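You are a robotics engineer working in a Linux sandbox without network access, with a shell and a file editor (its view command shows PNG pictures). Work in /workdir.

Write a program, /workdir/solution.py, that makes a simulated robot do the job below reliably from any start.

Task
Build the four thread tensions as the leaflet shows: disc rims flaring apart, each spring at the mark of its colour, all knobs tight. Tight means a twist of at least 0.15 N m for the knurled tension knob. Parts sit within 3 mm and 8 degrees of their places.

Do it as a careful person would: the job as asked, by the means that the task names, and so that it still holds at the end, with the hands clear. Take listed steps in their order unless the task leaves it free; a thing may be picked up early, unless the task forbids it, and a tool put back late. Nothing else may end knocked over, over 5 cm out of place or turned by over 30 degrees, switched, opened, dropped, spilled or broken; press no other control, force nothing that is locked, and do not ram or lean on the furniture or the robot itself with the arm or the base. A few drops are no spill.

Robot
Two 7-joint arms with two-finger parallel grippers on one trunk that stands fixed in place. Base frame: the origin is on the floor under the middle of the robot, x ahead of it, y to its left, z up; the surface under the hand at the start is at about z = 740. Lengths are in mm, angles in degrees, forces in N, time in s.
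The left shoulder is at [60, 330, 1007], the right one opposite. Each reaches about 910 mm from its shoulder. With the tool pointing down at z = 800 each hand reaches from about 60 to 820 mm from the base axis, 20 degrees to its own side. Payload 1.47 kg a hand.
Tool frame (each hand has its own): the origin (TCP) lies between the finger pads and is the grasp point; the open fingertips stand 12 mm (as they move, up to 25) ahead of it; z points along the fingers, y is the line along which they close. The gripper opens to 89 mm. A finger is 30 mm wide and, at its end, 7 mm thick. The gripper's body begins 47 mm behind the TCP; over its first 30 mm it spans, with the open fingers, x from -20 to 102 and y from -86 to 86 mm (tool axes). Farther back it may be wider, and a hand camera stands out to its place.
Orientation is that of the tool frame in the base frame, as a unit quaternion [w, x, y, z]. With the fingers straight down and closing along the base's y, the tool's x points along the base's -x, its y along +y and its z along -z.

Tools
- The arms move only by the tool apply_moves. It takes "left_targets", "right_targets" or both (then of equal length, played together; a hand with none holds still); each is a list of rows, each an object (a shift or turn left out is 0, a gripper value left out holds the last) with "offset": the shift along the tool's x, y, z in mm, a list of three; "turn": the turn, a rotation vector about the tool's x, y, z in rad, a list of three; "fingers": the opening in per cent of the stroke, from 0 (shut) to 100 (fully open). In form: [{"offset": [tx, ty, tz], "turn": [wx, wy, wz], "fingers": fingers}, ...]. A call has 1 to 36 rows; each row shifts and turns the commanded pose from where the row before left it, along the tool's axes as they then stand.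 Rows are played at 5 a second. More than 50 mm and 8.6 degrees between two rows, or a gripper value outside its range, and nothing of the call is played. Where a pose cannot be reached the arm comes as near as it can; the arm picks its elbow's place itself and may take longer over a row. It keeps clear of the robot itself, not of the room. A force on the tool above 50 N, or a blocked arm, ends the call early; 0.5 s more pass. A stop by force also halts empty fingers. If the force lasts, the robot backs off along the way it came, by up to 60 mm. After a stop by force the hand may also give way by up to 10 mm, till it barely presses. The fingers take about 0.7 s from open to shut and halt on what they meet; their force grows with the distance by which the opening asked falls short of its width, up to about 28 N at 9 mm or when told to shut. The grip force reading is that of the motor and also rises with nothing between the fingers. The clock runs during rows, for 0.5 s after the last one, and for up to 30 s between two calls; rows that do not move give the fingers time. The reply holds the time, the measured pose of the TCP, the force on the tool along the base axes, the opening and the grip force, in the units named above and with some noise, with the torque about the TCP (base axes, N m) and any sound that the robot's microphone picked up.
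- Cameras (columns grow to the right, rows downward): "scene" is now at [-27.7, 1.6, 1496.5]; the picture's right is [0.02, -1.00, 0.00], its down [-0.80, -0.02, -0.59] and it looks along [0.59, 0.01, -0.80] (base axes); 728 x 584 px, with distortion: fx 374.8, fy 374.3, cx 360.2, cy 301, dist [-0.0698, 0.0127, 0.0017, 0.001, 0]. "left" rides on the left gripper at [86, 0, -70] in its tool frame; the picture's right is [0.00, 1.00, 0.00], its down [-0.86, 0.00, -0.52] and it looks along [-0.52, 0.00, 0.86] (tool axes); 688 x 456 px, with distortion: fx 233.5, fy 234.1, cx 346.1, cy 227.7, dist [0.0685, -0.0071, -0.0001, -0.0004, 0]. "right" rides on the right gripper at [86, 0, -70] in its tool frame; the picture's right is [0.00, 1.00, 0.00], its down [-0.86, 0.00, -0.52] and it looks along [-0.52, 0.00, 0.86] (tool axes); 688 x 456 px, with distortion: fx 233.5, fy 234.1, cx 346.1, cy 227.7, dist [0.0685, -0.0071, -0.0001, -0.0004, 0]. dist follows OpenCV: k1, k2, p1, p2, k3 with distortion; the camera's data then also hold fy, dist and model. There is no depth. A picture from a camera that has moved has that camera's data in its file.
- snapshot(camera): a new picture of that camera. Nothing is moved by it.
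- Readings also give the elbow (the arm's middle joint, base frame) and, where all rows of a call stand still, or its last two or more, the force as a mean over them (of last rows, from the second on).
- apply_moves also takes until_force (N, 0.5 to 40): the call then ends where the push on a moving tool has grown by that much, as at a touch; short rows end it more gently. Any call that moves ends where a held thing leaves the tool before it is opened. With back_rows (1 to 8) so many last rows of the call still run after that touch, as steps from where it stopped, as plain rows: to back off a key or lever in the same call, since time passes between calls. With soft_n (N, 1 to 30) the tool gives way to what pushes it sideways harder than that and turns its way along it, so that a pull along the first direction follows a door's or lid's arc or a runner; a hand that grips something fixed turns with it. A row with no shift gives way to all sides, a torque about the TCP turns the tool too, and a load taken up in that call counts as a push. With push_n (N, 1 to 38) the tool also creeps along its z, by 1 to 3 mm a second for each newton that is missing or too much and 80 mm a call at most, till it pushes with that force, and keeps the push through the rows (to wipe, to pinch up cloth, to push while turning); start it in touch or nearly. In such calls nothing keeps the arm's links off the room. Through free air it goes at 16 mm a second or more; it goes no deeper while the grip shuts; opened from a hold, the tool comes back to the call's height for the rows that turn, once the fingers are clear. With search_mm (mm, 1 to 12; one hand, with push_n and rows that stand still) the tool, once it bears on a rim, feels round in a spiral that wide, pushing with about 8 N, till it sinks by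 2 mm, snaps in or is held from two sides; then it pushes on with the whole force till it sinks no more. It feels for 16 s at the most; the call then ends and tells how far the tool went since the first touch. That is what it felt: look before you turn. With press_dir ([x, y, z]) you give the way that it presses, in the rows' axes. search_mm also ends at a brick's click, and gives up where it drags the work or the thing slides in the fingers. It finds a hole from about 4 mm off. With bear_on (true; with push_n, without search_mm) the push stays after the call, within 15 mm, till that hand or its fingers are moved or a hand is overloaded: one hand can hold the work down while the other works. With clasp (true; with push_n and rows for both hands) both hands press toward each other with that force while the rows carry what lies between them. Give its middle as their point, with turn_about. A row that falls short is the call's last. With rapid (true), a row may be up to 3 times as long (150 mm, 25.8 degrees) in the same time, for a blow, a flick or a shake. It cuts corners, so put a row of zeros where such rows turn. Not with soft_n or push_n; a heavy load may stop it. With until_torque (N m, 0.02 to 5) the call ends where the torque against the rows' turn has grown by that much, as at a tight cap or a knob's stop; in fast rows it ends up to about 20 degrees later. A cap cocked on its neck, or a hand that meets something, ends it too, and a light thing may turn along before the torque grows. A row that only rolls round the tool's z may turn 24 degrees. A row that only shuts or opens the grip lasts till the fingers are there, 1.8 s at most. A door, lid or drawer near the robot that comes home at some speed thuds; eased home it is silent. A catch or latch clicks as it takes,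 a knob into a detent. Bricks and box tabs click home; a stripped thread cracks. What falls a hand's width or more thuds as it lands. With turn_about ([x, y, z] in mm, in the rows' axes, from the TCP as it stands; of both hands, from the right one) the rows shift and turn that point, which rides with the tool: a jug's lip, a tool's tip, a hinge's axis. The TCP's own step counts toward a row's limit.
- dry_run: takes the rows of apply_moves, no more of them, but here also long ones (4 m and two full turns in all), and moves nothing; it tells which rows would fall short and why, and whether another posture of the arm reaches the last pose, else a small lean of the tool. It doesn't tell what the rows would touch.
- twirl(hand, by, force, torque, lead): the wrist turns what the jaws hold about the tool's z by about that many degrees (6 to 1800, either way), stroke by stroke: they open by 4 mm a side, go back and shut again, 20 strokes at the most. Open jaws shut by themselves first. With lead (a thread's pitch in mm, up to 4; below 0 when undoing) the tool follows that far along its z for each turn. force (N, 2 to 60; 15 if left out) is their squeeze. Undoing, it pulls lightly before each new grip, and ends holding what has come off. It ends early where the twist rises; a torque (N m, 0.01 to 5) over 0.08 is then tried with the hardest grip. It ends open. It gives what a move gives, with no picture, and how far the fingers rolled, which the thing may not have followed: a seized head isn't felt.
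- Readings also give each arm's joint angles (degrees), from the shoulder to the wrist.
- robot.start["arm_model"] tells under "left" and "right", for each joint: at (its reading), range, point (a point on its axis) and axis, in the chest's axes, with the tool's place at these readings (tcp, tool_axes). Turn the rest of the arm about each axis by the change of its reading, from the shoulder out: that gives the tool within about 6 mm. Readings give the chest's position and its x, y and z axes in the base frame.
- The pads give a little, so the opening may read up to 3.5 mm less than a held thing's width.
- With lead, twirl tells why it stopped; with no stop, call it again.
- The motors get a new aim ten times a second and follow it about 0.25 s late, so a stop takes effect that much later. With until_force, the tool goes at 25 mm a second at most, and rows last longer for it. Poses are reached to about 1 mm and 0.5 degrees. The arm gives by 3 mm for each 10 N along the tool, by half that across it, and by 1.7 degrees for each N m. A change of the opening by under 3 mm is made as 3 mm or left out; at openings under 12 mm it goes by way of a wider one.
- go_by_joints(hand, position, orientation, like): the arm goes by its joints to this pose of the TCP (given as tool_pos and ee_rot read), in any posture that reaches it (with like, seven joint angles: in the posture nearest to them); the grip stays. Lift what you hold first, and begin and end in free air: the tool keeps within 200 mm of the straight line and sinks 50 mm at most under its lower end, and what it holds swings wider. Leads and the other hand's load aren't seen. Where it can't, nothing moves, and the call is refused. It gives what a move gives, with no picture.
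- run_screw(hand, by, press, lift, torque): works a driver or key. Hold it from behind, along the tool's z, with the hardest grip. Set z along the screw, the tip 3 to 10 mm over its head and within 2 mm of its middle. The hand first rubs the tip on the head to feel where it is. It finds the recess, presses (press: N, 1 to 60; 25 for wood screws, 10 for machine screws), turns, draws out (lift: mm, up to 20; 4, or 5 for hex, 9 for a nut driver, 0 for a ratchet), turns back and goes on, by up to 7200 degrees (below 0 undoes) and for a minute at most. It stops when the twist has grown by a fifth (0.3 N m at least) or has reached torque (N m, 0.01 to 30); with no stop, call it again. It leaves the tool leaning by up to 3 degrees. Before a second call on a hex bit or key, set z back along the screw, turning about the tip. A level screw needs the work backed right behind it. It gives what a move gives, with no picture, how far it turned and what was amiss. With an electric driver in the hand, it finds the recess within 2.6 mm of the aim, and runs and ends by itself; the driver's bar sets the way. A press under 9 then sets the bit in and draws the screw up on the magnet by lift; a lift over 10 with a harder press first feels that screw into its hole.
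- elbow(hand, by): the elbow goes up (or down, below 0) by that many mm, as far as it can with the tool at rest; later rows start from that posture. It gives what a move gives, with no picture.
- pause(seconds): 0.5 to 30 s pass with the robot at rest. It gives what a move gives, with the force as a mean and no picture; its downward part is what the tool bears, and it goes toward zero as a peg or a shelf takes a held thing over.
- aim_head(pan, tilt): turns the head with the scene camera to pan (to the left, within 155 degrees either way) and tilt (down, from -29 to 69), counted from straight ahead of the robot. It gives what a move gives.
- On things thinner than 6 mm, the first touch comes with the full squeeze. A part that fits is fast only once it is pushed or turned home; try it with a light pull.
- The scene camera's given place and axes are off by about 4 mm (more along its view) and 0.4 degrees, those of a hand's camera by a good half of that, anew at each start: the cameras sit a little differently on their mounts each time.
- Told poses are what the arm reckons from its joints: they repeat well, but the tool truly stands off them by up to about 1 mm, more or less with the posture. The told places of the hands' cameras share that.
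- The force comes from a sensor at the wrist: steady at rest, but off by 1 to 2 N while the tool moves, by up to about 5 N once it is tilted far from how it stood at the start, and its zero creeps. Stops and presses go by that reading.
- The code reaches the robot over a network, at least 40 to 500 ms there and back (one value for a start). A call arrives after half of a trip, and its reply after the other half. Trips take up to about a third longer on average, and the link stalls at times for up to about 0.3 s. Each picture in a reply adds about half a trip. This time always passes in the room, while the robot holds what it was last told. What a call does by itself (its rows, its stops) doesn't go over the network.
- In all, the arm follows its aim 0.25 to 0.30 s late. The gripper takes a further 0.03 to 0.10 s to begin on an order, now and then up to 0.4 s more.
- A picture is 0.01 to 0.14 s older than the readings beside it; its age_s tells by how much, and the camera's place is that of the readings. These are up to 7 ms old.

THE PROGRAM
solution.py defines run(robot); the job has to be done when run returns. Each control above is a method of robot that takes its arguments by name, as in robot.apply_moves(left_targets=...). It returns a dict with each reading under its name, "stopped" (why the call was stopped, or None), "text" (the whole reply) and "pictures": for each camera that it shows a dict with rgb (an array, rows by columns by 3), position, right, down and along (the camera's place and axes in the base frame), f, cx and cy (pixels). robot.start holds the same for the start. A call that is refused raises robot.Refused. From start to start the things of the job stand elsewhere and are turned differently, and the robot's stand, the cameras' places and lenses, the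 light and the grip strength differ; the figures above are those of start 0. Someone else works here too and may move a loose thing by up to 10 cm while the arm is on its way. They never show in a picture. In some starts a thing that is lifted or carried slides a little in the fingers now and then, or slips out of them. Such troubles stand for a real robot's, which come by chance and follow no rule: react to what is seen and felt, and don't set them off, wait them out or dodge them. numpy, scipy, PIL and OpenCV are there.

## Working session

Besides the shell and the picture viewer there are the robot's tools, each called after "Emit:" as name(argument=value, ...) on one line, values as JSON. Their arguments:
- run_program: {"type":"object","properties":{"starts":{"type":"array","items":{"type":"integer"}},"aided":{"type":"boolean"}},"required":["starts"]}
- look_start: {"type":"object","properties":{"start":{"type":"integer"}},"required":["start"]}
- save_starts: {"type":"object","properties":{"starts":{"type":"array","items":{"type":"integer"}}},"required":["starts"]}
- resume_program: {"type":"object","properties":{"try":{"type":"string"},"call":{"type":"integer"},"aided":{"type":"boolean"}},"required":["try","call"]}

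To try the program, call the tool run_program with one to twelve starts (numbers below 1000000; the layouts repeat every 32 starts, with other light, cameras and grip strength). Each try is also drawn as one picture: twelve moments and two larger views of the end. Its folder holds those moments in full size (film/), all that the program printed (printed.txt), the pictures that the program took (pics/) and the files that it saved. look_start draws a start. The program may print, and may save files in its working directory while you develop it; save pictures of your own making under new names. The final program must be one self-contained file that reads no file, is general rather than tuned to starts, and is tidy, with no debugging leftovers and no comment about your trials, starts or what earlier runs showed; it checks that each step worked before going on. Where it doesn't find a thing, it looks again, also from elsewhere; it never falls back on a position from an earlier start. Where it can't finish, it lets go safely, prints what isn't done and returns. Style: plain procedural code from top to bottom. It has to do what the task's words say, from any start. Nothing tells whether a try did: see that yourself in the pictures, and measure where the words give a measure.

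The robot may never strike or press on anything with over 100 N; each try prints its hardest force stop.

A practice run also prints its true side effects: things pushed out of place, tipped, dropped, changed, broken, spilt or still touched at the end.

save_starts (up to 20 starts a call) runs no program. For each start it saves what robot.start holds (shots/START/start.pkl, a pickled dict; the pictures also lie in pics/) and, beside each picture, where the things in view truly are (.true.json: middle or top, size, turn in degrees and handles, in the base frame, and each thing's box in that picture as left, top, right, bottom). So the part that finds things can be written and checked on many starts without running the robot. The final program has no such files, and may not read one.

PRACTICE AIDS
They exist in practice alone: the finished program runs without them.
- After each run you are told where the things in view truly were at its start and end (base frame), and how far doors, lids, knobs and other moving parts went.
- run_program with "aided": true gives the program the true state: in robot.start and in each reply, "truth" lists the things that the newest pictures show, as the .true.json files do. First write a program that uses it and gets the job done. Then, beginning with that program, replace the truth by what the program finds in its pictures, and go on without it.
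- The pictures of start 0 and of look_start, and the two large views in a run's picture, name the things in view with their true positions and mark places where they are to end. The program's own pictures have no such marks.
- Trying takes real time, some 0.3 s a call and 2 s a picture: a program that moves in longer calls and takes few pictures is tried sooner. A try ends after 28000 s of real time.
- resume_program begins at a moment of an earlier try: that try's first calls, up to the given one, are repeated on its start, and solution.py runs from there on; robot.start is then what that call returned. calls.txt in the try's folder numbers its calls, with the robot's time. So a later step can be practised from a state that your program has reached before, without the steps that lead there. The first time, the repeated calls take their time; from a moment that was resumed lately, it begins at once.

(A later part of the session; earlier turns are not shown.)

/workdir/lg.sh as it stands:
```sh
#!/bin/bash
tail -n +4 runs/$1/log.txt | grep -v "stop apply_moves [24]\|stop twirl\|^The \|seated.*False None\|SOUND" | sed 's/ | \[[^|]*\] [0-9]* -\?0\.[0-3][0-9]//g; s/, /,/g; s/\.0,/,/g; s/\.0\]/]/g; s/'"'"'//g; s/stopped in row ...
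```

Emit:
run_program(starts=[14,22,23,24,26,27,28,29,30,31], aided=true)

```text
start 14: the program ran to its end; ended at 2014 s after 710 calls; force stops 0; side effects: none; picture: runs/020_start14/film.png
truly, at the start (base frame, mm): spacer bush middle [393.0, 9.0, 748.0], turned -150.0 degrees; steel tension disc middle [652.0, -80.0, 778.0], turned -86.0 degrees; brass tension disc middle [716.0, -75.0, 778.0], turned -86.0 degrees; tension spring middle [732.0, 79.0, 752.0], turned -22.0 degrees; spacer bush middle [444.0, 180.0, 748.0], turned -120.0 degrees; steel tension disc middle [657.0, -143.0, 778.0], turned -86.0 degrees; brass tension disc middle [720.0, -139.0, 778.0], turned -86.0 degrees; tension spring middle [501.0, 135.0, 752.0], turned 35.0 degrees; spacer bush middle [421.0, -119.0, 748.0], turned 162.0 degrees; steel tension disc middle [661.0, -207.0, 778.0], turned -86.0 degrees; brass tension disc middle [725.0, -203.0, 778.0], turned -86.0 degrees; tension spring middle [660.0, 147.0, 752.0], turned -105.0 degrees; spacer bush middle [632.0, 85.0, 748.0], turned -55.0 degrees; steel tension disc middle [666.0, -271.0, 778.0], turned -86.0 degrees; brass tension disc middle [730.0, -266.0, 778.0], turned -86.0 degrees; tension spring middle [516.0, 85.0, 752.0], turned 141.0 degrees
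truly, at the end (base frame, mm): steel tension disc middle [540.0, -12.0, 776.0], turned -78.0 degrees; brass tension disc middle [540.0, -12.0, 780.0], turned -49.0 degrees; tension spring middle [540.0, -13.0, 794.0], turned -23.0 degrees; steel tension disc middle [540.0, -74.0, 776.0], turned -42.0 degrees; brass tension disc middle [540.0, -198.0, 780.0], turned -84.0 degrees; tension spring middle [540.0, -75.0, 794.0], turned 17.0 degrees; spacer bush middle [540.0, -12.0, 766.0], turned -164.0 degrees; steel tension disc middle [541.0, -136.0, 776.0], turned -51.0 degrees; brass tension disc middle [540.0, -74.0, 780.0], turned -89.0 degrees; tension spring middle [541.0, -137.0, 794.0], turned -117.0 degrees; spacer bush middle [540.0, -198.0, 766.0], turned -54.0 degrees; steel tension disc middle [540.0, -198.0, 776.0], turned -49.0 degrees; brass tension disc middle [540.0, -136.0, 780.0], turned -81.0 degrees; tension spring middle [541.0, -198.0, 794.0], turned 115.0 degrees; knurled tension knob middle [540.0, -12.0, 816.0], turned 37.0 degrees; knurled tension knob middle [540.0, -74.0, 816.0], turned 68.0 degrees
The bush is not in the fingers; looking for it.
All four tensions are built.

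start 22: the program ran to its end; ended at 1840 s after 714 calls; force stops 0; side effects: none; picture: runs/020_start22/film.png
truly, at the start (base frame, mm): spacer bush middle [745.0, 131.0, 748.0], turned 155.0 degrees; steel tension disc middle [640.0, 9.0, 778.0], turned -91.0 degrees; brass tension disc middle [704.0, 7.0, 778.0], turned -91.0 degrees; tension spring middle [661.0, 108.0, 752.0], turned -115.0 degrees; spacer bush middle [392.0, -26.0, 748.0], turned -123.0 degrees; steel tension disc middle [639.0, -55.0, 778.0], turned -91.0 degrees; brass tension disc middle [703.0, -57.0, 778.0], turned -91.0 degrees; tension spring middle [576.0, 110.0, 752.0], turned -129.0 degrees; spacer bush middle [364.0, 16.0, 748.0], turned -104.0 degrees; steel tension disc middle [637.0, -119.0, 778.0], turned -91.0 degrees; brass tension disc middle [701.0, -121.0, 778.0], turned -91.0 degrees; tension spring middle [636.0, 150.0, 752.0], turned -110.0 degrees; spacer bush middle [415.0, 69.0, 748.0], turned 163.0 degrees; steel tension disc middle [636.0, -183.0, 778.0], turned -91.0 degrees; brass tension disc middle [700.0, -185.0, 778.0], turned -91.0 degrees; tension spring middle [529.0, 146.0, 752.0], turned 84.0 degrees
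truly, at the end (base frame, mm): spacer bush middle [540.0, -198.0, 766.0], turned 135.0 degrees; steel tension disc middle [540.0, -12.0, 776.0], turned -100.0 degrees; brass tension disc middle [540.0, -12.0, 780.0], turned -82.0 degrees; tension spring middle [541.0, -12.0, 794.0], turned -130.0 degrees; steel tension disc middle [540.0, -136.0, 776.0], turned -80.0 degrees; brass tension disc middle [540.0, -74.0, 780.0], turned -48.0 degrees; tension spring middle [541.0, -74.0, 794.0], turned -156.0 degrees; steel tension disc middle [540.0, -198.0, 776.0], turned -61.0 degrees; brass tension disc middle [540.0, -197.0, 780.0], turned -61.0 degrees; tension spring middle [540.0, -136.0, 794.0], turned -142.0 degrees; brass tension disc middle [540.0, -136.0, 780.0], turned -94.0 degrees; tension spring middle [540.0, -199.0, 794.0], turned 40.0 degrees; knurled tension knob middle [540.0, -12.0, 816.0], turned 65.0 degrees; knurled tension knob middle [540.0, -74.0, 816.0], turned 131.0 degrees; knurled tension knob middle [540.0, -198.0, 816.0], turned -75.0 degrees; knurled tension knob middle [540.0, -136.0, 816.0], turned -49.0 degrees
The knob is not in the fingers; looking for it.
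All four tensions are built.

start 23: the program ran to its end; ended at 1782 s after 662 calls; force stops 0; side effects: none; picture: runs/020_start23/film.png
truly, at the start (base frame, mm): spacer bush middle [792.0, 137.0, 748.0], turned 72.0 degrees; steel tension disc middle [706.0, 27.0, 778.0], turned -84.0 degrees; brass tension disc middle [769.0, 33.0, 778.0], turned -84.0 degrees; tension spring middle [747.0, 216.0, 752.0], turned 174.0 degrees; spacer bush middle [625.0, 211.0, 748.0], turned -100.0 degrees; steel tension disc middle [712.0, -37.0, 778.0], turned -84.0 degrees; brass tension disc middle [776.0, -31.0, 778.0], turned -84.0 degrees; tension spring middle [692.0, 98.0, 752.0], turned 20.0 degrees; spacer bush middle [462.0, 34.0, 748.0], turned 141.0 degrees; steel tension disc middle [718.0, -101.0, 778.0], turned -84.0 degrees; brass tension disc middle [782.0, -94.0, 778.0], turned -84.0 degrees; tension spring middle [754.0, 164.0, 752.0], turned 11.0 degrees; spacer bush middle [485.0, -106.0, 748.0], turned 8.0 degrees; steel tension disc middle [725.0, -164.0, 778.0], turned -84.0 degrees; brass tension disc middle [788.0, -158.0, 778.0], turned -84.0 degrees; tension spring middle [581.0, 134.0, 752.0], turned -49.0 degrees
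truly, at the end (base frame, mm): steel tension disc middle [590.0, -85.0, 776.0], turned -49.0 degrees; brass tension disc middle [590.0, 38.0, 780.0], turned -75.0 degrees; tension spring middle [590.0, 38.0, 794.0], turned 170.0 degrees; steel tension disc middle [590.0, 38.0, 776.0], turned -84.0 degrees; brass tension disc middle [590.0, -24.0, 780.0], turned -49.0 degrees; tension spring middle [591.0, -23.0, 794.0], turned 35.0 degrees; spacer bush middle [590.0, -24.0, 766.0], turned 102.0 degrees; steel tension disc middle [590.0, -24.0, 776.0], turned -33.0 degrees; brass tension disc middle [590.0, -86.0, 780.0], turned -91.0 degrees; tension spring middle [589.0, -86.0, 794.0], turned 2.0 degrees; spacer bush middle [590.0, 38.0, 766.0], turned 11.0 degrees; steel tension disc middle [590.0, -148.0, 776.0], turned -53.0 degrees; brass tension disc middle [590.0, -148.0, 780.0], turned -112.0 degrees; tension spring middle [590.0, -148.0, 794.0], turned -58.0 degrees; knurled tension knob middle [590.0, -86.0, 816.0], turned -4.0 degrees; knurled tension knob middle [590.0, 38.0, 816.0], turned 136.0 degrees
The bush is not in the fingers; looking for it.
All four tensions are built.

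start 24: the program ran to its end; ended at 2428 s after 947 calls; force stops 0; side effects: none; picture: runs/020_start24/film.png
truly, at the start (base frame, mm): spacer bush middle [538.0, 198.0, 748.0], turned -124.0 degrees; steel tension disc middle [712.0, 55.0, 778.0], turned -91.0 degrees; brass tension disc middle [776.0, 54.0, 778.0], turned -91.0 degrees; tension spring middle [622.0, 226.0, 752.0], turned -111.0 degrees; spacer bush middle [462.0, 126.0, 748.0], turned 91.0 degrees; steel tension disc middle [711.0, -9.0, 778.0], turned -91.0 degrees; brass tension disc middle [775.0, -10.0, 778.0], turned -91.0 degrees; tension spring middle [643.0, 288.0, 752.0], turned 51.0 degrees; spacer bush middle [423.0, -30.0, 748.0], turned 169.0 degrees; steel tension disc middle [710.0, -73.0, 778.0], turned -91.0 degrees; brass tension disc middle [774.0, -74.0, 778.0], turned -91.0 degrees; tension spring middle [732.0, 323.0, 752.0], turned 18.0 degrees; spacer bush middle [583.0, 180.0, 748.0], turned -153.0 degrees; steel tension disc middle [709.0, -137.0, 778.0], turned -91.0 degrees; brass tension disc middle [773.0, -138.0, 778.0], turned -91.0 degrees; tension spring middle [791.0, 293.0, 752.0], turned 35.0 degrees
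truly, at the end (base frame, mm): spacer bush middle [590.0, 88.0, 766.0], turned -147.0 degrees; steel tension disc middle [590.0, 89.0, 776.0], turned -94.0 degrees; brass tension disc middle [590.0, 88.0, 780.0], turned -79.0 degrees; spacer bush middle [590.0, 26.0, 766.0], turned 101.0 degrees; steel tension disc middle [590.0, 26.0, 776.0], turned -61.0 degrees; brass tension disc middle [590.0, -36.0, 780.0], turned -84.0 degrees; spacer bush middle [590.0, -35.0, 766.0], turned 177.0 degrees; brass tension disc middle [590.0, 27.0, 780.0], turned -61.0 degrees; tension spring middle [591.0, -36.0, 794.0], turned -2.0 degrees; steel tension disc middle [590.0, -36.0, 776.0], turned -120.0 degrees; brass tension disc middle [590.0, -98.0, 780.0], turned -90.0 degrees; knurled tension knob middle [590.0, 88.0, 816.0], turned -22.0 degrees; knurled tension knob middle [590.0, -98.0, 816.0], turned -126.0 degrees; knurled tension knob middle [590.0, -36.0, 816.0], turned -119.0 degrees; knurled tension knob middle [590.0, 26.0, 816.0], turned 85.0 degrees; chain divider middle [570.0, 350.0, 755.0], turned -98.0 degrees
The spring is not in the fingers; looking for it.
All four tensions are built.

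start 26: the program ran to its end; ended at 1792 s after 656 calls; force stops 0; side effects: none; picture: runs/020_start26/film.png
truly, at the start (base frame, mm): spacer bush middle [436.0, -17.0, 748.0], turned -13.0 degrees; steel tension disc middle [663.0, -34.0, 778.0], turned -88.0 degrees; brass tension disc middle [727.0, -32.0, 778.0], turned -88.0 degrees; tension spring middle [615.0, 36.0, 752.0], turned -53.0 degrees; spacer bush middle [442.0, 156.0, 748.0], turned 47.0 degrees; steel tension disc middle [665.0, -98.0, 778.0], turned -88.0 degrees; brass tension disc middle [729.0, -96.0, 778.0], turned -88.0 degrees; tension spring middle [620.0, 126.0, 752.0], turned -22.0 degrees; spacer bush middle [412.0, -122.0, 748.0], turned -82.0 degrees; steel tension disc middle [668.0, -162.0, 778.0], turned -88.0 degrees; brass tension disc middle [732.0, -160.0, 778.0], turned -88.0 degrees; tension spring middle [584.0, 194.0, 752.0], turned -66.0 degrees; spacer bush middle [763.0, 168.0, 748.0], turned -87.0 degrees; steel tension disc middle [670.0, -226.0, 778.0], turned -88.0 degrees; brass tension disc middle [734.0, -224.0, 778.0], turned -88.0 degrees; tension spring middle [402.0, 42.0, 752.0], turned -60.0 degrees
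truly, at the end (base frame, mm): steel tension disc middle [541.0, -74.0, 776.0], turned -56.0 degrees; brass tension disc middle [540.0, -12.0, 780.0], turned -59.0 degrees; tension spring middle [540.0, -12.0, 794.0], turned -67.0 degrees; steel tension disc middle [540.0, -12.0, 776.0], turned -93.0 degrees; brass tension disc middle [540.0, -136.0, 780.0], turned -41.0 degrees; tension spring middle [540.0, -74.0, 794.0], turned -47.0 degrees; steel tension disc middle [540.0, -136.0, 776.0], turned -56.0 degrees; brass tension disc middle [540.0, -74.0, 780.0], turned -87.0 degrees; tension spring middle [541.0, -136.0, 794.0], turned -103.0 degrees; spacer bush middle [540.0, -199.0, 766.0], turned -101.0 degrees; steel tension disc middle [540.0, -198.0, 776.0], turned -56.0 degrees; brass tension disc middle [540.0, -198.0, 780.0], turned -83.0 degrees; tension spring middle [541.0, -198.0, 794.0], turned -105.0 degrees; knurled tension knob middle [540.0, -12.0, 816.0], turned -80.0 degrees; knurled tension knob middle [540.0, -74.0, 816.0], turned -90.0 degrees; knurled tension knob middle [540.0, -136.0, 816.0], turned 124.0 degrees
All four tensions are built.

start 27: the program ran to its end; ended at 2143 s after 696 calls; force stops 0; side effects: none; picture: runs/020_start27/film.png
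truly, at the start (base frame, mm): spacer bush middle [759.0, 203.0, 748.0], turned -68.0 degrees; steel tension disc middle [714.0, 73.0, 778.0], turned -90.0 degrees; brass tension disc middle [778.0, 73.0, 778.0], turned -90.0 degrees; tension spring middle [697.0, 251.0, 752.0], turned -71.0 degrees; spacer bush middle [724.0, 304.0, 748.0], turned -91.0 degrees; steel tension disc middle [713.0, 9.0, 778.0], turned -90.0 degrees; brass tension disc middle [777.0, 9.0, 778.0], turned -90.0 degrees; tension spring middle [750.0, 156.0, 752.0], turned -151.0 degrees; spacer bush middle [396.0, 277.0, 748.0], turned 116.0 degrees; steel tension disc middle [713.0, -55.0, 778.0], turned -90.0 degrees; brass tension disc middle [777.0, -55.0, 778.0], turned -90.0 degrees; tension spring middle [828.0, 305.0, 752.0], turned -25.0 degrees; spacer bush middle [702.0, 189.0, 748.0], turned 105.0 degrees; steel tension disc middle [712.0, -119.0, 778.0], turned -90.0 degrees; brass tension disc middle [776.0, -119.0, 778.0], turned -90.0 degrees; tension spring middle [596.0, 200.0, 752.0], turned 93.0 degrees
truly, at the end (base frame, mm): steel tension disc middle [590.0, 88.0, 776.0], turned -102.0 degrees; brass tension disc middle [590.0, 88.0, 780.0], turned -91.0 degrees; tension spring middle [590.0, 88.0, 794.0], turned -72.0 degrees; spacer bush middle [590.0, 88.0, 766.0], turned -127.0 degrees; steel tension disc middle [590.0, -97.0, 776.0], turned -51.0 degrees; brass tension disc middle [590.0, -98.0, 780.0], turned -109.0 degrees; tension spring middle [591.0, 26.0, 794.0], turned -137.0 degrees; spacer bush middle [590.0, 26.0, 766.0], turned 120.0 degrees; steel tension disc middle [590.0, -36.0, 776.0], turned -56.0 degrees; brass tension disc middle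 [590.0, -35.0, 780.0], turned -101.0 degrees; tension spring middle [590.0, -37.0, 794.0], turned -43.0 degrees; steel tension disc middle [590.0, 26.0, 776.0], turned -40.0 degrees; brass tension disc middle [590.0, 26.0, 780.0], turned -96.0 degrees; tension spring middle [590.0, -99.0, 794.0], turned 80.0 degrees; knurled tension knob middle [590.0, 88.0, 816.0], turned -167.0 degrees; knurled tension knob middle [590.0, -36.0, 816.0], turned -12.0 degrees
The bush is not in the fingers; looking for it.
All four tensions are built.

start 28: the program ran to its end; ended at 2069 s after 804 calls; force stops 0; side effects: none; picture: runs/020_start28/film.png
truly, at the start (base frame, mm): spacer bush middle [375.0, 194.0, 748.0], turned -180.0 degrees; steel tension disc middle [659.0, 133.0, 778.0], turned -86.0 degrees; brass tension disc middle [723.0, 137.0, 778.0], turned -86.0 degrees; tension spring middle [725.0, 261.0, 752.0], turned -3.0 degrees; spacer bush middle [626.0, 202.0, 748.0], turned 25.0 degrees; steel tension disc middle [663.0, 69.0, 778.0], turned -86.0 degrees; brass tension disc middle [727.0, 73.0, 778.0], turned -86.0 degrees; tension spring middle [568.0, 243.0, 752.0], turned -119.0 degrees; spacer bush middle [390.0, 31.0, 748.0], turned -88.0 degrees; steel tension disc middle [668.0, 5.0, 778.0], turned -86.0 degrees; brass tension disc middle [731.0, 9.0, 778.0], turned -86.0 degrees; tension spring middle [702.0, 341.0, 752.0], turned -50.0 degrees; spacer bush middle [343.0, 50.0, 748.0], turned -30.0 degrees; steel tension disc middle [672.0, -59.0, 778.0], turned -86.0 degrees; brass tension disc middle [736.0, -54.0, 778.0], turned -86.0 degrees; tension spring middle [506.0, 257.0, 752.0], turned -56.0 degrees
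truly, at the end (base frame, mm): spacer bush middle [540.0, 76.0, 766.0], turned 149.0 degrees; steel tension disc middle [540.0, -47.0, 776.0], turned -78.0 degrees; brass tension disc middle [540.0, 138.0, 780.0], turned -78.0 degrees; tension spring middle [540.0, 138.0, 794.0], turned -2.0 degrees; spacer bush middle [540.0, 138.0, 766.0], turned 20.0 degrees; steel tension disc middle [540.0, 14.0, 776.0], turned -76.0 degrees; brass tension disc middle [540.0, -48.0, 780.0], turned -102.0 degrees; tension spring middle [541.0, 76.0, 794.0], turned -106.0 degrees; spacer bush middle [540.0, 15.0, 766.0], turned -101.0 degrees; steel tension disc middle [540.0, 139.0, 776.0], turned -79.0 degrees; brass tension disc middle [540.0, 14.0, 780.0], turned -51.0 degrees; tension spring middle [541.0, 14.0, 794.0], turned 141.0 degrees; spacer bush middle [539.0, -48.0, 766.0], turned -9.0 degrees; steel tension disc middle [540.0, 76.0, 776.0], turned -53.0 degrees; brass tension disc middle [540.0, 76.0, 780.0], turned -97.0 degrees; tension spring middle [540.0, -47.0, 794.0], turned -92.0 degrees
The spring is not in the fingers; looking for it.
All four tensions are built.

start 29: the program ran to its end; ended at 1807 s after 651 calls; force stops 0; side effects: none; picture: runs/020_start29/film.png
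truly, at the start (base frame, mm): spacer bush middle [435.0, -77.0, 748.0], turned -21.0 degrees; steel tension disc middle [646.0, -33.0, 778.0], turned -88.0 degrees; brass tension disc middle [710.0, -30.0, 778.0], turned -88.0 degrees; tension spring middle [667.0, 127.0, 752.0], turned -49.0 degrees; spacer bush middle [368.0, 49.0, 748.0], turned 15.0 degrees; steel tension disc middle [649.0, -97.0, 778.0], turned -88.0 degrees; brass tension disc middle [713.0, -94.0, 778.0], turned -88.0 degrees; tension spring middle [620.0, 55.0, 752.0], turned -49.0 degrees; spacer bush middle [349.0, 226.0, 748.0], turned -136.0 degrees; steel tension disc middle [652.0, -161.0, 778.0], turned -88.0 degrees; brass tension disc middle [716.0, -158.0, 778.0], turned -88.0 degrees; tension spring middle [572.0, 75.0, 752.0], turned -84.0 degrees; spacer bush middle [394.0, -24.0, 748.0], turned -149.0 degrees; steel tension disc middle [654.0, -225.0, 778.0], turned -88.0 degrees; brass tension disc middle [718.0, -222.0, 778.0], turned -88.0 degrees; tension spring middle [497.0, 121.0, 752.0], turned 90.0 degrees
truly, at the end (base frame, mm): steel tension disc middle [540.0, -74.0, 776.0], turned -55.0 degrees; brass tension disc middle [540.0, -74.0, 780.0], turned -99.0 degrees; tension spring middle [540.0, -12.0, 794.0], turned -52.0 degrees; steel tension disc middle [540.0, -12.0, 776.0], turned -73.0 degrees; brass tension disc middle [539.0, -12.0, 780.0], turned -83.0 degrees; tension spring middle [541.0, -73.0, 794.0], turned -56.0 degrees; spacer bush middle [540.0, -198.0, 766.0], turned 134.0 degrees; steel tension disc middle [540.0, -136.0, 776.0], turned -53.0 degrees; brass tension disc middle [540.0, -136.0, 780.0], turned -79.0 degrees; tension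 spring middle [540.0, -136.0, 794.0], turned -86.0 degrees; spacer bush middle [540.0, -12.0, 766.0], turned -138.0 degrees; steel tension disc middle [540.0, -198.0, 776.0], turned -58.0 degrees; brass tension disc middle [540.0, -198.0, 780.0], turned -88.0 degrees; tension spring middle [539.0, -198.0, 794.0], turned 42.0 degrees; knurled tension knob middle [540.0, -12.0, 816.0], turned 74.0 degrees; knurled tension knob middle [540.0, -74.0, 816.0], turned 156.0 degrees
All four tensions are built.

start 30: the program ran to its end; ended at 1662 s after 629 calls; force stops 0; side effects: none; picture: runs/020_start30/film.png
truly, at the start (base frame, mm): spacer bush middle [666.0, 249.0, 748.0], turned -11.0 degrees; steel tension disc middle [640.0, -18.0, 778.0], turned -82.0 degrees; brass tension disc middle [704.0, -9.0, 778.0], turned -82.0 degrees; tension spring middle [654.0, 160.0, 752.0], turned 174.0 degrees; spacer bush middle [735.0, 80.0, 748.0], turned -159.0 degrees; steel tension disc middle [649.0, -81.0, 778.0], turned -82.0 degrees; brass tension disc middle [712.0, -72.0, 778.0], turned -82.0 degrees; tension spring middle [664.0, 80.0, 752.0], turned 177.0 degrees; spacer bush middle [810.0, 262.0, 748.0], turned -142.0 degrees; steel tension disc middle [657.0, -144.0, 778.0], turned -82.0 degrees; brass tension disc middle [721.0, -136.0, 778.0], turned -82.0 degrees; tension spring middle [577.0, 194.0, 752.0], turned 26.0 degrees; spacer bush middle [414.0, -100.0, 748.0], turned -169.0 degrees; steel tension disc middle [666.0, -208.0, 778.0], turned -82.0 degrees; brass tension disc middle [729.0, -199.0, 778.0], turned -82.0 degrees; tension spring middle [499.0, 223.0, 752.0], turned 55.0 degrees
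truly, at the end (base frame, mm): spacer bush middle [540.0, -24.0, 766.0], turned -69.0 degrees; steel tension disc middle [540.0, -86.0, 776.0], turned -82.0 degrees; brass tension disc middle [540.0, 38.0, 780.0], turned -76.0 degrees; tension spring middle [540.0, 37.0, 794.0], turned 174.0 degrees; spacer bush middle [541.0, -148.0, 766.0], turned 161.0 degrees; steel tension disc middle [540.0, 38.0, 776.0], turned -79.0 degrees; brass tension disc middle [540.0, -24.0, 780.0], turned -81.0 degrees; tension spring middle [540.0, -24.0, 794.0], turned 162.0 degrees; steel tension disc middle [540.0, -24.0, 776.0], turned -38.0 degrees; brass tension disc middle [540.0, -85.0, 780.0], turned -90.0 degrees; tension spring middle [541.0, -86.0, 794.0], turned -6.0 degrees; spacer bush middle [540.0, 38.0, 766.0], turned -149.0 degrees; steel tension disc middle [541.0, -148.0, 776.0], turned -38.0 degrees; brass tension disc middle [540.0, -148.0, 780.0], turned -82.0 degrees; tension spring middle [540.0, -148.0, 794.0], turned 10.0 degrees; knurled tension knob middle [540.0, 38.0, 816.0], turned 117.0 degrees
All four tensions are built.

start 31: the program ran to its end; ended at 1863 s after 751 calls; force stops 0; side effects: none; picture: runs/020_start31/film.png
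truly, at the start (base frame, mm): spacer bush middle [773.0, 253.0, 748.0], turned 33.0 degrees; steel tension disc middle [657.0, -1.0, 778.0], turned -87.0 degrees; brass tension disc middle [720.0, 2.0, 778.0], turned -87.0 degrees; tension spring middle [723.0, 137.0, 752.0], turned -30.0 degrees; spacer bush middle [550.0, 187.0, 748.0], turned -52.0 degrees; steel tension disc middle [660.0, -65.0, 778.0], turned -87.0 degrees; brass tension disc middle [723.0, -62.0, 778.0], turned -87.0 degrees; tension spring middle [712.0, 77.0, 752.0], turned -88.0 degrees; spacer bush middle [473.0, 288.0, 748.0], turned 92.0 degrees; steel tension disc middle [663.0, -128.0, 778.0], turned -87.0 degrees; brass tension disc middle [726.0, -125.0, 778.0], turned -87.0 degrees; tension spring middle [677.0, 218.0, 752.0], turned 3.0 degrees; spacer bush middle [462.0, 21.0, 748.0], turned 59.0 degrees; steel tension disc middle [666.0, -192.0, 778.0], turned -87.0 degrees; brass tension disc middle [729.0, -189.0, 778.0], turned -87.0 degrees; tension spring middle [518.0, 145.0, 752.0], turned -115.0 degrees
truly, at the end (base frame, mm): spacer bush middle [539.0, 38.0, 766.0], turned -11.0 degrees; steel tension disc middle [540.0, -86.0, 776.0], turned -81.0 degrees; brass tension disc middle [540.0, 38.0, 780.0], turned -80.0 degrees; tension spring middle [540.0, 37.0, 794.0], turned -31.0 degrees; steel tension disc middle [540.0, -147.0, 776.0], turned -85.0 degrees; brass tension disc middle [540.0, -24.0, 780.0], turned -48.0 degrees; tension spring middle [540.0, -24.0, 794.0], turned -73.0 degrees; steel tension disc middle [540.0, 38.0, 776.0], turned -87.0 degrees; brass tension disc middle [540.0, -86.0, 780.0], turned -118.0 degrees; tension spring middle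 [541.0, -86.0, 794.0], turned -15.0 degrees; steel tension disc middle [540.0, -24.0, 776.0], turned -40.0 degrees; brass tension disc middle [540.0, -148.0, 780.0], turned -100.0 degrees; tension spring middle [541.0, -147.0, 794.0], turned -141.0 degrees; knurled tension knob middle [540.0, 38.0, 816.0], turned 0.0 degrees; knurled tension knob middle [540.0, -148.0, 816.0], turned -15.0 degrees; knurled tension knob middle [540.0, -24.0, 816.0], turned 163.0 degrees
All four tensions are built.
```

View /workdir/runs/020_start24/film.png

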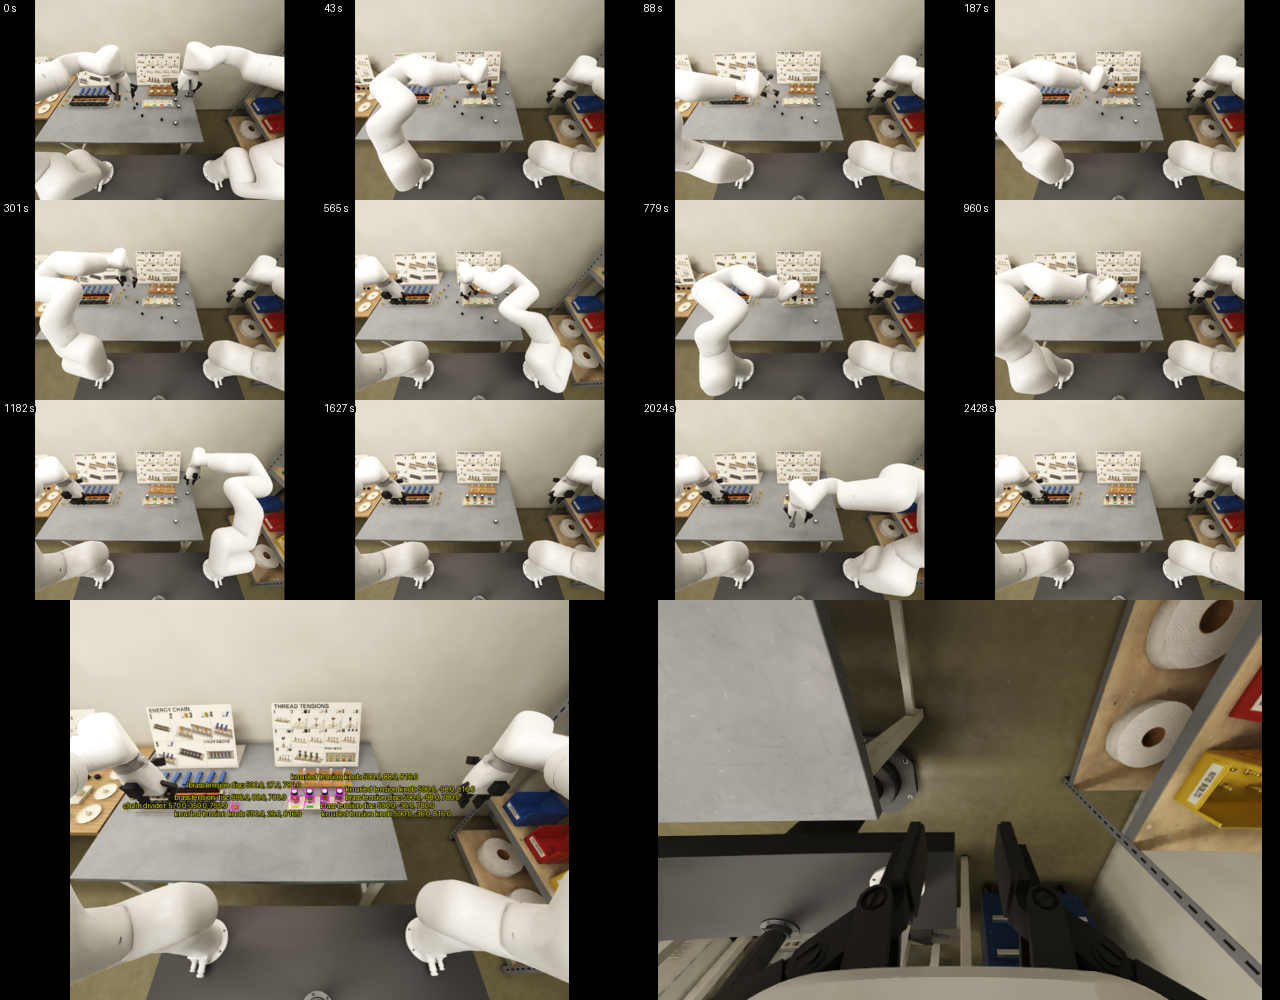

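```bash
cd /workdir; for s in 24 28 31; do echo "#### $s"; ./lg.sh 020_start$s 170 | grep -v "^  close.*True\|^  hold.*lean 0\|^  take\|seated.*True\|thread True\|feel knob\|it sank" | awk '/== choose/{if(prev!="" && n>0){print prev; printf "%s", buf}; prev=$0; buf=""; n=0; next}{buf=buf $0 "\n"; n++} END{if(n>0){print prev; printf "%s", buf}}' | head -60; done
```

```text
#### 24
[165] == choose brass 0 ([768.5,54.5,776],lean,0,left,tilt,34,cost,3.3,w,34,yaws,[-21,-10],)
  seated p027_is_seated_brass False ([590,88,780],0)
  [225] strays p030 [582,89,860] 160 [589,88,779] 2 1.04 T[-1.2,-0.5,-0.7] 0
  [245] strays p033 [589,88,777] 30 [589,88,779] 2 1.04 T[-1.2,-0.3,-0.8] 0
[245] == choose yellow 0 ([625,348,740],lean,0,left,tilt,24,cost,0.1,w,15,yaws,[2,-10],)
  close p034_close_look_yellow False [625,348,740] None
[262] == choose yellow 0 ([686.5,349,740],lean,0,left,tilt,24,cost,0.1,w,15,yaws,[2,-10],)
  close p035_close_look_yellow False [686.5,349,740] (err,[-45.5,26],tilt,0)
[270] == choose yellow 0 ([618.5,224.5,740],lean,0,left,tilt,24,cost,0.1,w,15,yaws,[-11,-10],)
    stop apply_moves None stopped in row 5 (left hand): the held thing left the tool;  [615.4,227.3,875.6] [0.1,0.7,0.5]
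  [308] strays p039 [615,227,876] 160 [620,227,752] 0 1.40 T[-1.4,-0,0] 0 | [689,348,753] 4 0.68
  [334] strays p042 [620,227,740] 30 [620,227,752] 0 1.39 T[-1.3,-0,-0.4] 0
[377] == choose knob 0 ([391,-135,740],lean,0,left,tilt,0,cost,0.1,w,27.4,yaws,[-55,-10],)
  close p045_close_look_knob False [391,-135,740] None
[602] == choose bush 1 ([461.5,123.5,740],lean,0,right,tilt,24,cost,3.1,w,20,yaws,[48,64],)
  feel bush 2.6
[1610] == choose knob 3 None
[1614] survey [5.7,-5.5,4.3] knob(674,442)0.47 yellow(566,348)0.83 blue(710,454)0.60 blue(709,515)0.53 blue(767,454)0.51 blue(767,508)0.45 bush(674,470)0.65 bush(572,446)
[1614] == choose knob 3 ([673.5,442.5,740],lean,0,left,tilt,0,cost,14,w,27.4,yaws,[-65,-24],)
  close p098_close_look_knob False [673.5,442.5,740] None
[1622] == choose knob 3 None
[1627] survey [5.7,-5.5,4.3] yellow(566,348)0.84 blue(710,453)0.59 blue(709,515)0.54 blue(769,453)0.49 blue(767,508)0.46 bush(674,470)0.65 bush(572,446)0.62 bush(671,518)
[1627] == choose knob 3 None
  [1645] strays p102 [680,360,740] 160 [572,452,767] 91 0.40
  [1690] strays p105 [500,360,740] 160 
  [1707] strays p108 [680,180,740] 160 [567,74,797] 90 0.10
  [1738] strays p111 [500,180,740] 160 [627,79,774] 0 0.32
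  [1770] strays p114 [320,360,740] 160 [219,270,795] 91 1.28 | [229,322,805] 179 0.93
  [1815] strays p117 [228,275,795] 30 [234,253,795] 92 0.23
  [1836] strays p120 [229,322,815] 30 [198,332,777] 90 0.84
  [1870] strays p123 [320,180,740] 160 [200,131,750] 180 0.85 | [219,64,798] 90 0.81 | [187,109,750] 180 0.61
  [1914] strays p126 [200,131,760] 30 
  [1926] strays p129 [227,70,798] 30 [197,50,802] 180 0.81
  [1955] strays p132 [680,0,740] 160 [554,24,767] 0 -0.08 | [550,-61,770] 33 -0.42 | [518,22,753] 90 -0.49
  [1989] strays p135 [500,0,740] 160 [615,56,774] 29 0.09 | [651,23,754] 90 -0.42 | [602,-109,771] 89 -0.82
  [2034] strays p138 [320,0,740] 160 [233,17,796] 90 1.12 | [234,47,797] 90 1.11 | [217,123,775] 90 0.89
  [2085] strays p141 [243,17,796] 30 [228,35,750] 180 -0.09
  [2104] strays p144 [244,47,797] 30 [227,60,750] 180 -0.13
  [2135] strays p147 [680,-180,740] 160 [771,-177,764] 90 -1.20
  [2167] strays p150 [500,-180,740] 160 [390,-134,750] 0 1.28 T[-0.2,-1.4,-0.3] 0
  [2210] strays p153 [390,-134,740] 30 [390,-134,750] 0 1.43 T[-0.3,-0.9,-0.4] 0
[2210] == choose knob 3 ([389.7,-133.9,740],lean,0,right,tilt,0,cost,2.2,w,27.4,yaws,[31,9],)
  refit None
All four tensions are built.
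#### 28
[181] == choose brass 0 ([724,138.5,776],lean,0,left,tilt,34,cost,3.3,w,34,yaws,[-16,-7],)
  feel brass 2.1
  feel brass 1.2
  feel brass 1.3
[279] == choose yellow 0 ([644,405.5,740],lean,0,left,tilt,24,cost,0.1,w,15,yaws,[7,-7],)
  close p031_close_look_yellow False [644,405.5,740] None
[291] == choose yellow 0 ([583,405,740],lean,0,left,tilt,24,cost,0.1,w,15,yaws,[8,-7],)
  close p032_close_look_yellow False [583,405,740] None
[647] == choose bush 3 ([340.5,50,740],lean,0,right,tilt,24,cost,3.4,w,20,yaws,[39,60],)
  feel bush 2.3
[1033] == choose red 2 ([706,345,740],lean,0,left,tilt,24,cost,0.2,w,15,yaws,[1,-18],)
    stop apply_moves None stopped in row 6 (left hand): the held thing left the tool;  [696.8,342.1,889.2] [0.9,0.5,-0.5]
  [1074] strays p074 [696,342,889] 160 [772,329,747] 89 1.27 T[1.5,-0.5,-1.2] 90
  [1092] strays p077 [760,331,747] 30 [771,329,747] 90 1.33 T[1.2,-0.3,-1] 90
[1092] == choose red 2 ([759.5,331.2,747.5],lean,90,left,tilt,48,cost,34.5,w,15,yaws,[-12],RESCUE)
  set_down [393,7.4,768.7] tilt -24 lean 162.3
  [1158] strays p080 [392,7,860] 160 [384,16,752] 0 1.39 T[0.1,-0.1,-0.5] 180
  [1181] strays p083 [384,16,740] 30 [384,16,752] 0 1.42 T[0.3,-0.1,-0.5] 180
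[1724] == choose knob 3 ([731,-140.5,740],lean,0,right,tilt,24,cost,25.5,w,27.4,yaws,[16],RESCUE)
  set_down [395.8,16.2,771.3] tilt 24 lean 0.6
  [1793] strays p102 [396,16,860] 160 [400,20,750] 1 1.16
  [1836] strays p105 [399,20,740] 30 [400,20,750] 0 1.16
[1836] == choose knob 3 ([399.7,19.6,740],lean,0,right,tilt,0,cost,0.1,w,27.4,yaws,[46,15],)
All four tensions are built.
#### 31
[126] == choose steel 0 ([663.5,-130,776],lean,0,left,tilt,24,cost,2.3,w,34,yaws,[-37,-31],)
  feel steel 2.5
  feel steel 2.1
  feel steel 1.3
[216] == choose brass 0 ([721,1,776],lean,0,left,tilt,34,cost,3.4,w,34,yaws,[-26,-16],)
  feel brass 2.3
[273] == choose yellow 0 ([725,137,740],lean,0,left,tilt,24,cost,0.1,w,15,yaws,[-16,-16],)
  hold p033_thread_on_yellow [-9,-0.6,30.4] lean 3.9 (err,[-0,0.3,0.6],tilt,2) False
[705] == choose steel 2 ([658.5,-0.5,776],lean,0,left,tilt,12,cost,3.8,w,34,yaws,[-29,-26],)
  feel steel 2.6
  feel steel 2.2
  feel steel 1.8
  feel steel 6.5
  feel steel 1.9
[832] == choose steel 3 ([661,-65.5,776],lean,0,left,tilt,24,cost,3.6,w,34,yaws,[-33,-30],)
  feel steel 2.1
  feel steel 2.6
  feel steel 1.5
[919] == choose brass 1 ([724,-62.5,776],lean,0,left,tilt,34,cost,4.8,w,34,yaws,[-31,9],)
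  feel brass 2.5
[1635] == choose knob 3 ([496.5,-317,740],lean,0,right,tilt,0,cost,0.1,w,27.4,yaws,[2,6],)
  refit None
All four tensions are built.
```

```bash
cd /workdir && cat off.py; head -3 runs/020_start31/log.txt | cut -c1-200; ./lg.sh 020_start31 170 | sed -n '/choose steel 0/,/choose yellow/p;/choose steel 2/,/choose brass 1/p' | grep -v "^  take"; grep -c "feel [sb]" runs/020_*/log.txt
```

```text
import pickle,json,glob,time,sys
exec(''.join(open(f).read() for f in sorted(glob.glob('/workdir/src/[1-8]_*.py'))))
def old(f,mount):
    d=pickle.load(open(f,'rb'));h='left' if np.linalg.norm(np.array(d['last']['left_tool_pos'])-d['pic']['position'])<130 else 'right'
    state['reply']=d['last']
    return prepared(d['pic'],mount,(*tool_pose(h),reading(h,'finger_gap'))),h
def load(f):
    f=f[:-4];d=pickle.load(open(f+'.pkl','rb'));raw=dict(d['raw'],rgb=cv2.imread(f+'.png')[:,:,::-1])
    state.update(d['state'])
    if d['fingers']:
        p,R,g=d['fingers'];x,y,z,w=Rotation.from_matrix(R).as_quat();h=d['camera']
        state['reply']={h+'_tool_pos':p,h+'_ee_rot':[w,x,y,z],h+'_finger_gap':g}
    d['pic']=prepared(raw,state['mount'][d['camera']],d['fingers']);d['rgb']=raw['rgb'];return d
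def draw(rgb,pic,items,centre,half=50,sc=3):
    c=project(pic,centre).astype(int);im=cv2.copyMakeBorder(np.ascontiguousarray(rgb[:,:,::-1]),400,400,400,400,0)
    c=np.clip(c,-300,[rgb.shape[1]+300,rgb.shape[0]+300]);o=c-half;im=cv2.resize(im[o[1]+400:o[1]+400+2*half,o[0]+400:o[0]+400+2*half],None,fx=sc,fy=sc,interpolation=cv2.INTER_CUBIC)
    for kind,place,axis,col in items:
        for u in (project(pic,place+edge_model(kind,place,pic['eye'],axis,'all')[0])-o+.5)*sc: cv2.rectangle(im,(int(u[0])-1,int(u[1])-1),(int(u[0]),int(u[1])),col,-1)
    return im
def mont(f,ims,cols):
    ims=list(ims)
    while len(ims)%cols: ims.append(ims[0]*0)
    cv2.imwrite(f,np.vstack([np.hstack(ims[k:k+cols]) for k in range(0,len(ims),cols)]))
def label(im,s): cv2.putText(im,s,(3,13),0,.42,(0,255,255),1);return im
[41] cal left [0.92, 0.45, 3.18, 0.02, 0.0, -0.58] [509.73, -55.21, 758.37, -0.54]
[78] cal right [0.27, -1.22, 4.16, 0.23, 0.0, 0.03] [510.2, -55.24, 758.09, 0.11]
[84] survey [-6.5, 6.5, -5.1] knob(364,-121)0.72 knob(528,-254)0.67 knob(638,-266)0.64 knob(496,-317)0.60 brass(728,-128)0.90 brass(724,-62)0.87 brass(730,-193)0.86 brass(721,1)0.83 steel(667,-194)0.9
[126] == choose steel 0 ([663.5,-130,776],lean,0,left,tilt,24,cost,2.3,w,34,yaws,[-37,-31],)
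  close p022_close_look_steel True [662.7,-127.3,776] (err,[-0.3,0.7],tilt,0)
  hold p023_thread_on_steel [-1.4,-0.2,15.2] lean 0.2 (err,[-1,0.7,-0.7],tilt,1) 0.003000000026077032
  feel steel 2.5
  hold p024_thread_on_steel [-1.3,-0.3,15.3] lean 0.4 (err,[-1,0.6,-0.2],tilt,1) 0.003000000026077032
  feel steel 2.1
  hold p025_thread_on_steel [-1.3,-0,15.3] lean 0.5 (err,[-1.2,0.7,-0.4],tilt,1) 0.004000000189989805
  feel steel 1.3
  hold p026_thread_on_steel [-1.9,0,15] lean 0.2 (err,[-1.1,0.2,-0.1],tilt,1) 0.007000000216066837
  thread True [538.6,38.3,806.7] [0.2,0,0.1]
  seated p027_is_seated_steel True ([540,38,776],0)
[216] == choose brass 0 ([721,1,776],lean,0,left,tilt,34,cost,3.4,w,34,yaws,[-26,-16],)
  close p028_close_look_brass True [720.6,2.3,776] (err,[0.6,0.3],tilt,0)
  hold p029_thread_on_brass [-0.9,-0.1,15.3] lean 0.4 (err,[-0.3,0.2,-0.2],tilt,1) 0.07999999821186066
  feel brass 2.3
  hold p030_thread_on_brass [-1.1,-0.1,15.1] lean 0.1 (err,[-1,0.2,-0.1],tilt,1) 0.0820000022649765
  thread True [540,38.2,804.7] [-2,1.1,0.5]
  seated p031_is_seated_brass True ([540,38,780],0)
[273] == choose yellow 0 ([725,137,740],lean,0,left,tilt,24,cost,0.1,w,15,yaws,[-16,-16],)
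[705] == choose steel 2 ([658.5,-0.5,776],lean,0,left,tilt,12,cost,3.8,w,34,yaws,[-29,-26],)
  close p050_close_look_steel True [656.1,0,776] (err,[-0.9,1],tilt,0)
  hold p051_thread_on_steel [-0.3,-0.3,15.6] lean 0.3 (err,[-0.7,0.6,-0.1],tilt,0) 0.009999999776482582
  feel steel 2.6
  hold p052_thread_on_steel [-0.2,-0.2,15.6] lean 0.2 (err,[-1.2,0.3,-0.3],tilt,0) 0.00800000037997961
  feel steel 2.2
  hold p053_thread_on_steel [-0.5,-0.4,15.5] lean 0.2 (err,[-1.7,0.8,-0.7],tilt,0) 0.009999999776482582
  feel steel 1.8
  hold p054_thread_on_steel [-0.5,0,15.5] lean 0.5 (err,[-0.3,0.7,0.1],tilt,3) 0.027000000700354576
  feel steel 6.5
  hold p055_thread_on_steel [-0.6,-0.3,15.5] lean 0.3 (err,[-0.5,0.4,0.2],tilt,3) 0.029999999329447746
  feel steel 1.9
  hold p056_thread_on_steel [-0.5,-0.4,15.5] lean 0.7 (err,[-0.4,0.4,0.3],tilt,3) 0.02800000086426735
  thread True [539.7,-84.6,804.6] [0.4,-0.3,-0.1]
  seated p057_is_seated_steel True ([540,-86,776],0)
[832] == choose steel 3 ([661,-65.5,776],lean,0,left,tilt,24,cost,3.6,w,34,yaws,[-33,-30],)
  close p058_close_look_steel True [660.1,-64.8,776] (err,[0.1,0.2],tilt,0)
  hold p059_thread_on_steel [-1.7,-0.3,14.7] lean 0.3 (err,[-0.6,0.9,-0.8],tilt,1) 0.012000000104308128
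  feel steel 2.1
  hold p060_thread_on_steel [-2.7,-0.2,14.2] lean 0.4 (err,[-0.8,0.6,-0.2],tilt,3) 0.012000000104308128
  feel steel 2.6
  hold p061_thread_on_steel [-2.6,-0.4,14.3] lean 0.2 (err,[-0.8,1,0.2],tilt,3) 0.014000000432133675
  feel steel 1.5
  hold p062_thread_on_steel [-2.3,-0.1,14.4] lean 0.2 (err,[-1,0.3,0.1],tilt,3) 0.012000000104308128
  thread True [539.2,-147.8,805.8] [0.4,0,-0.1]
  seated p063_is_seated_steel True ([540,-148,776],0)
[919] == choose brass 1 ([724,-62.5,776],lean,0,left,tilt,34,cost,4.8,w,34,yaws,[-31,9],)
runs/020_start14/log.txt:2
runs/020_start22/log.txt:5
runs/020_start23/log.txt:1
runs/020_start24/log.txt:1
runs/020_start26/log.txt:3
runs/020_start27/log.txt:4
runs/020_start28/log.txt:4
runs/020_start29/log.txt:2
runs/020_start30/log.txt:2
runs/020_start31/log.txt:13
```

```bash
cd /workdir && python3 - <<'E'
import cv2, numpy as np
a=cv2.imread('runs/020_start24/p045_close_look_knob.png'); b=cv2.imread('runs/020_start24/p027_is_seated_brass.png')
cv2.imwrite('v/a.png', np.hstack([a,b]))
E
```

```text
(no output)
```

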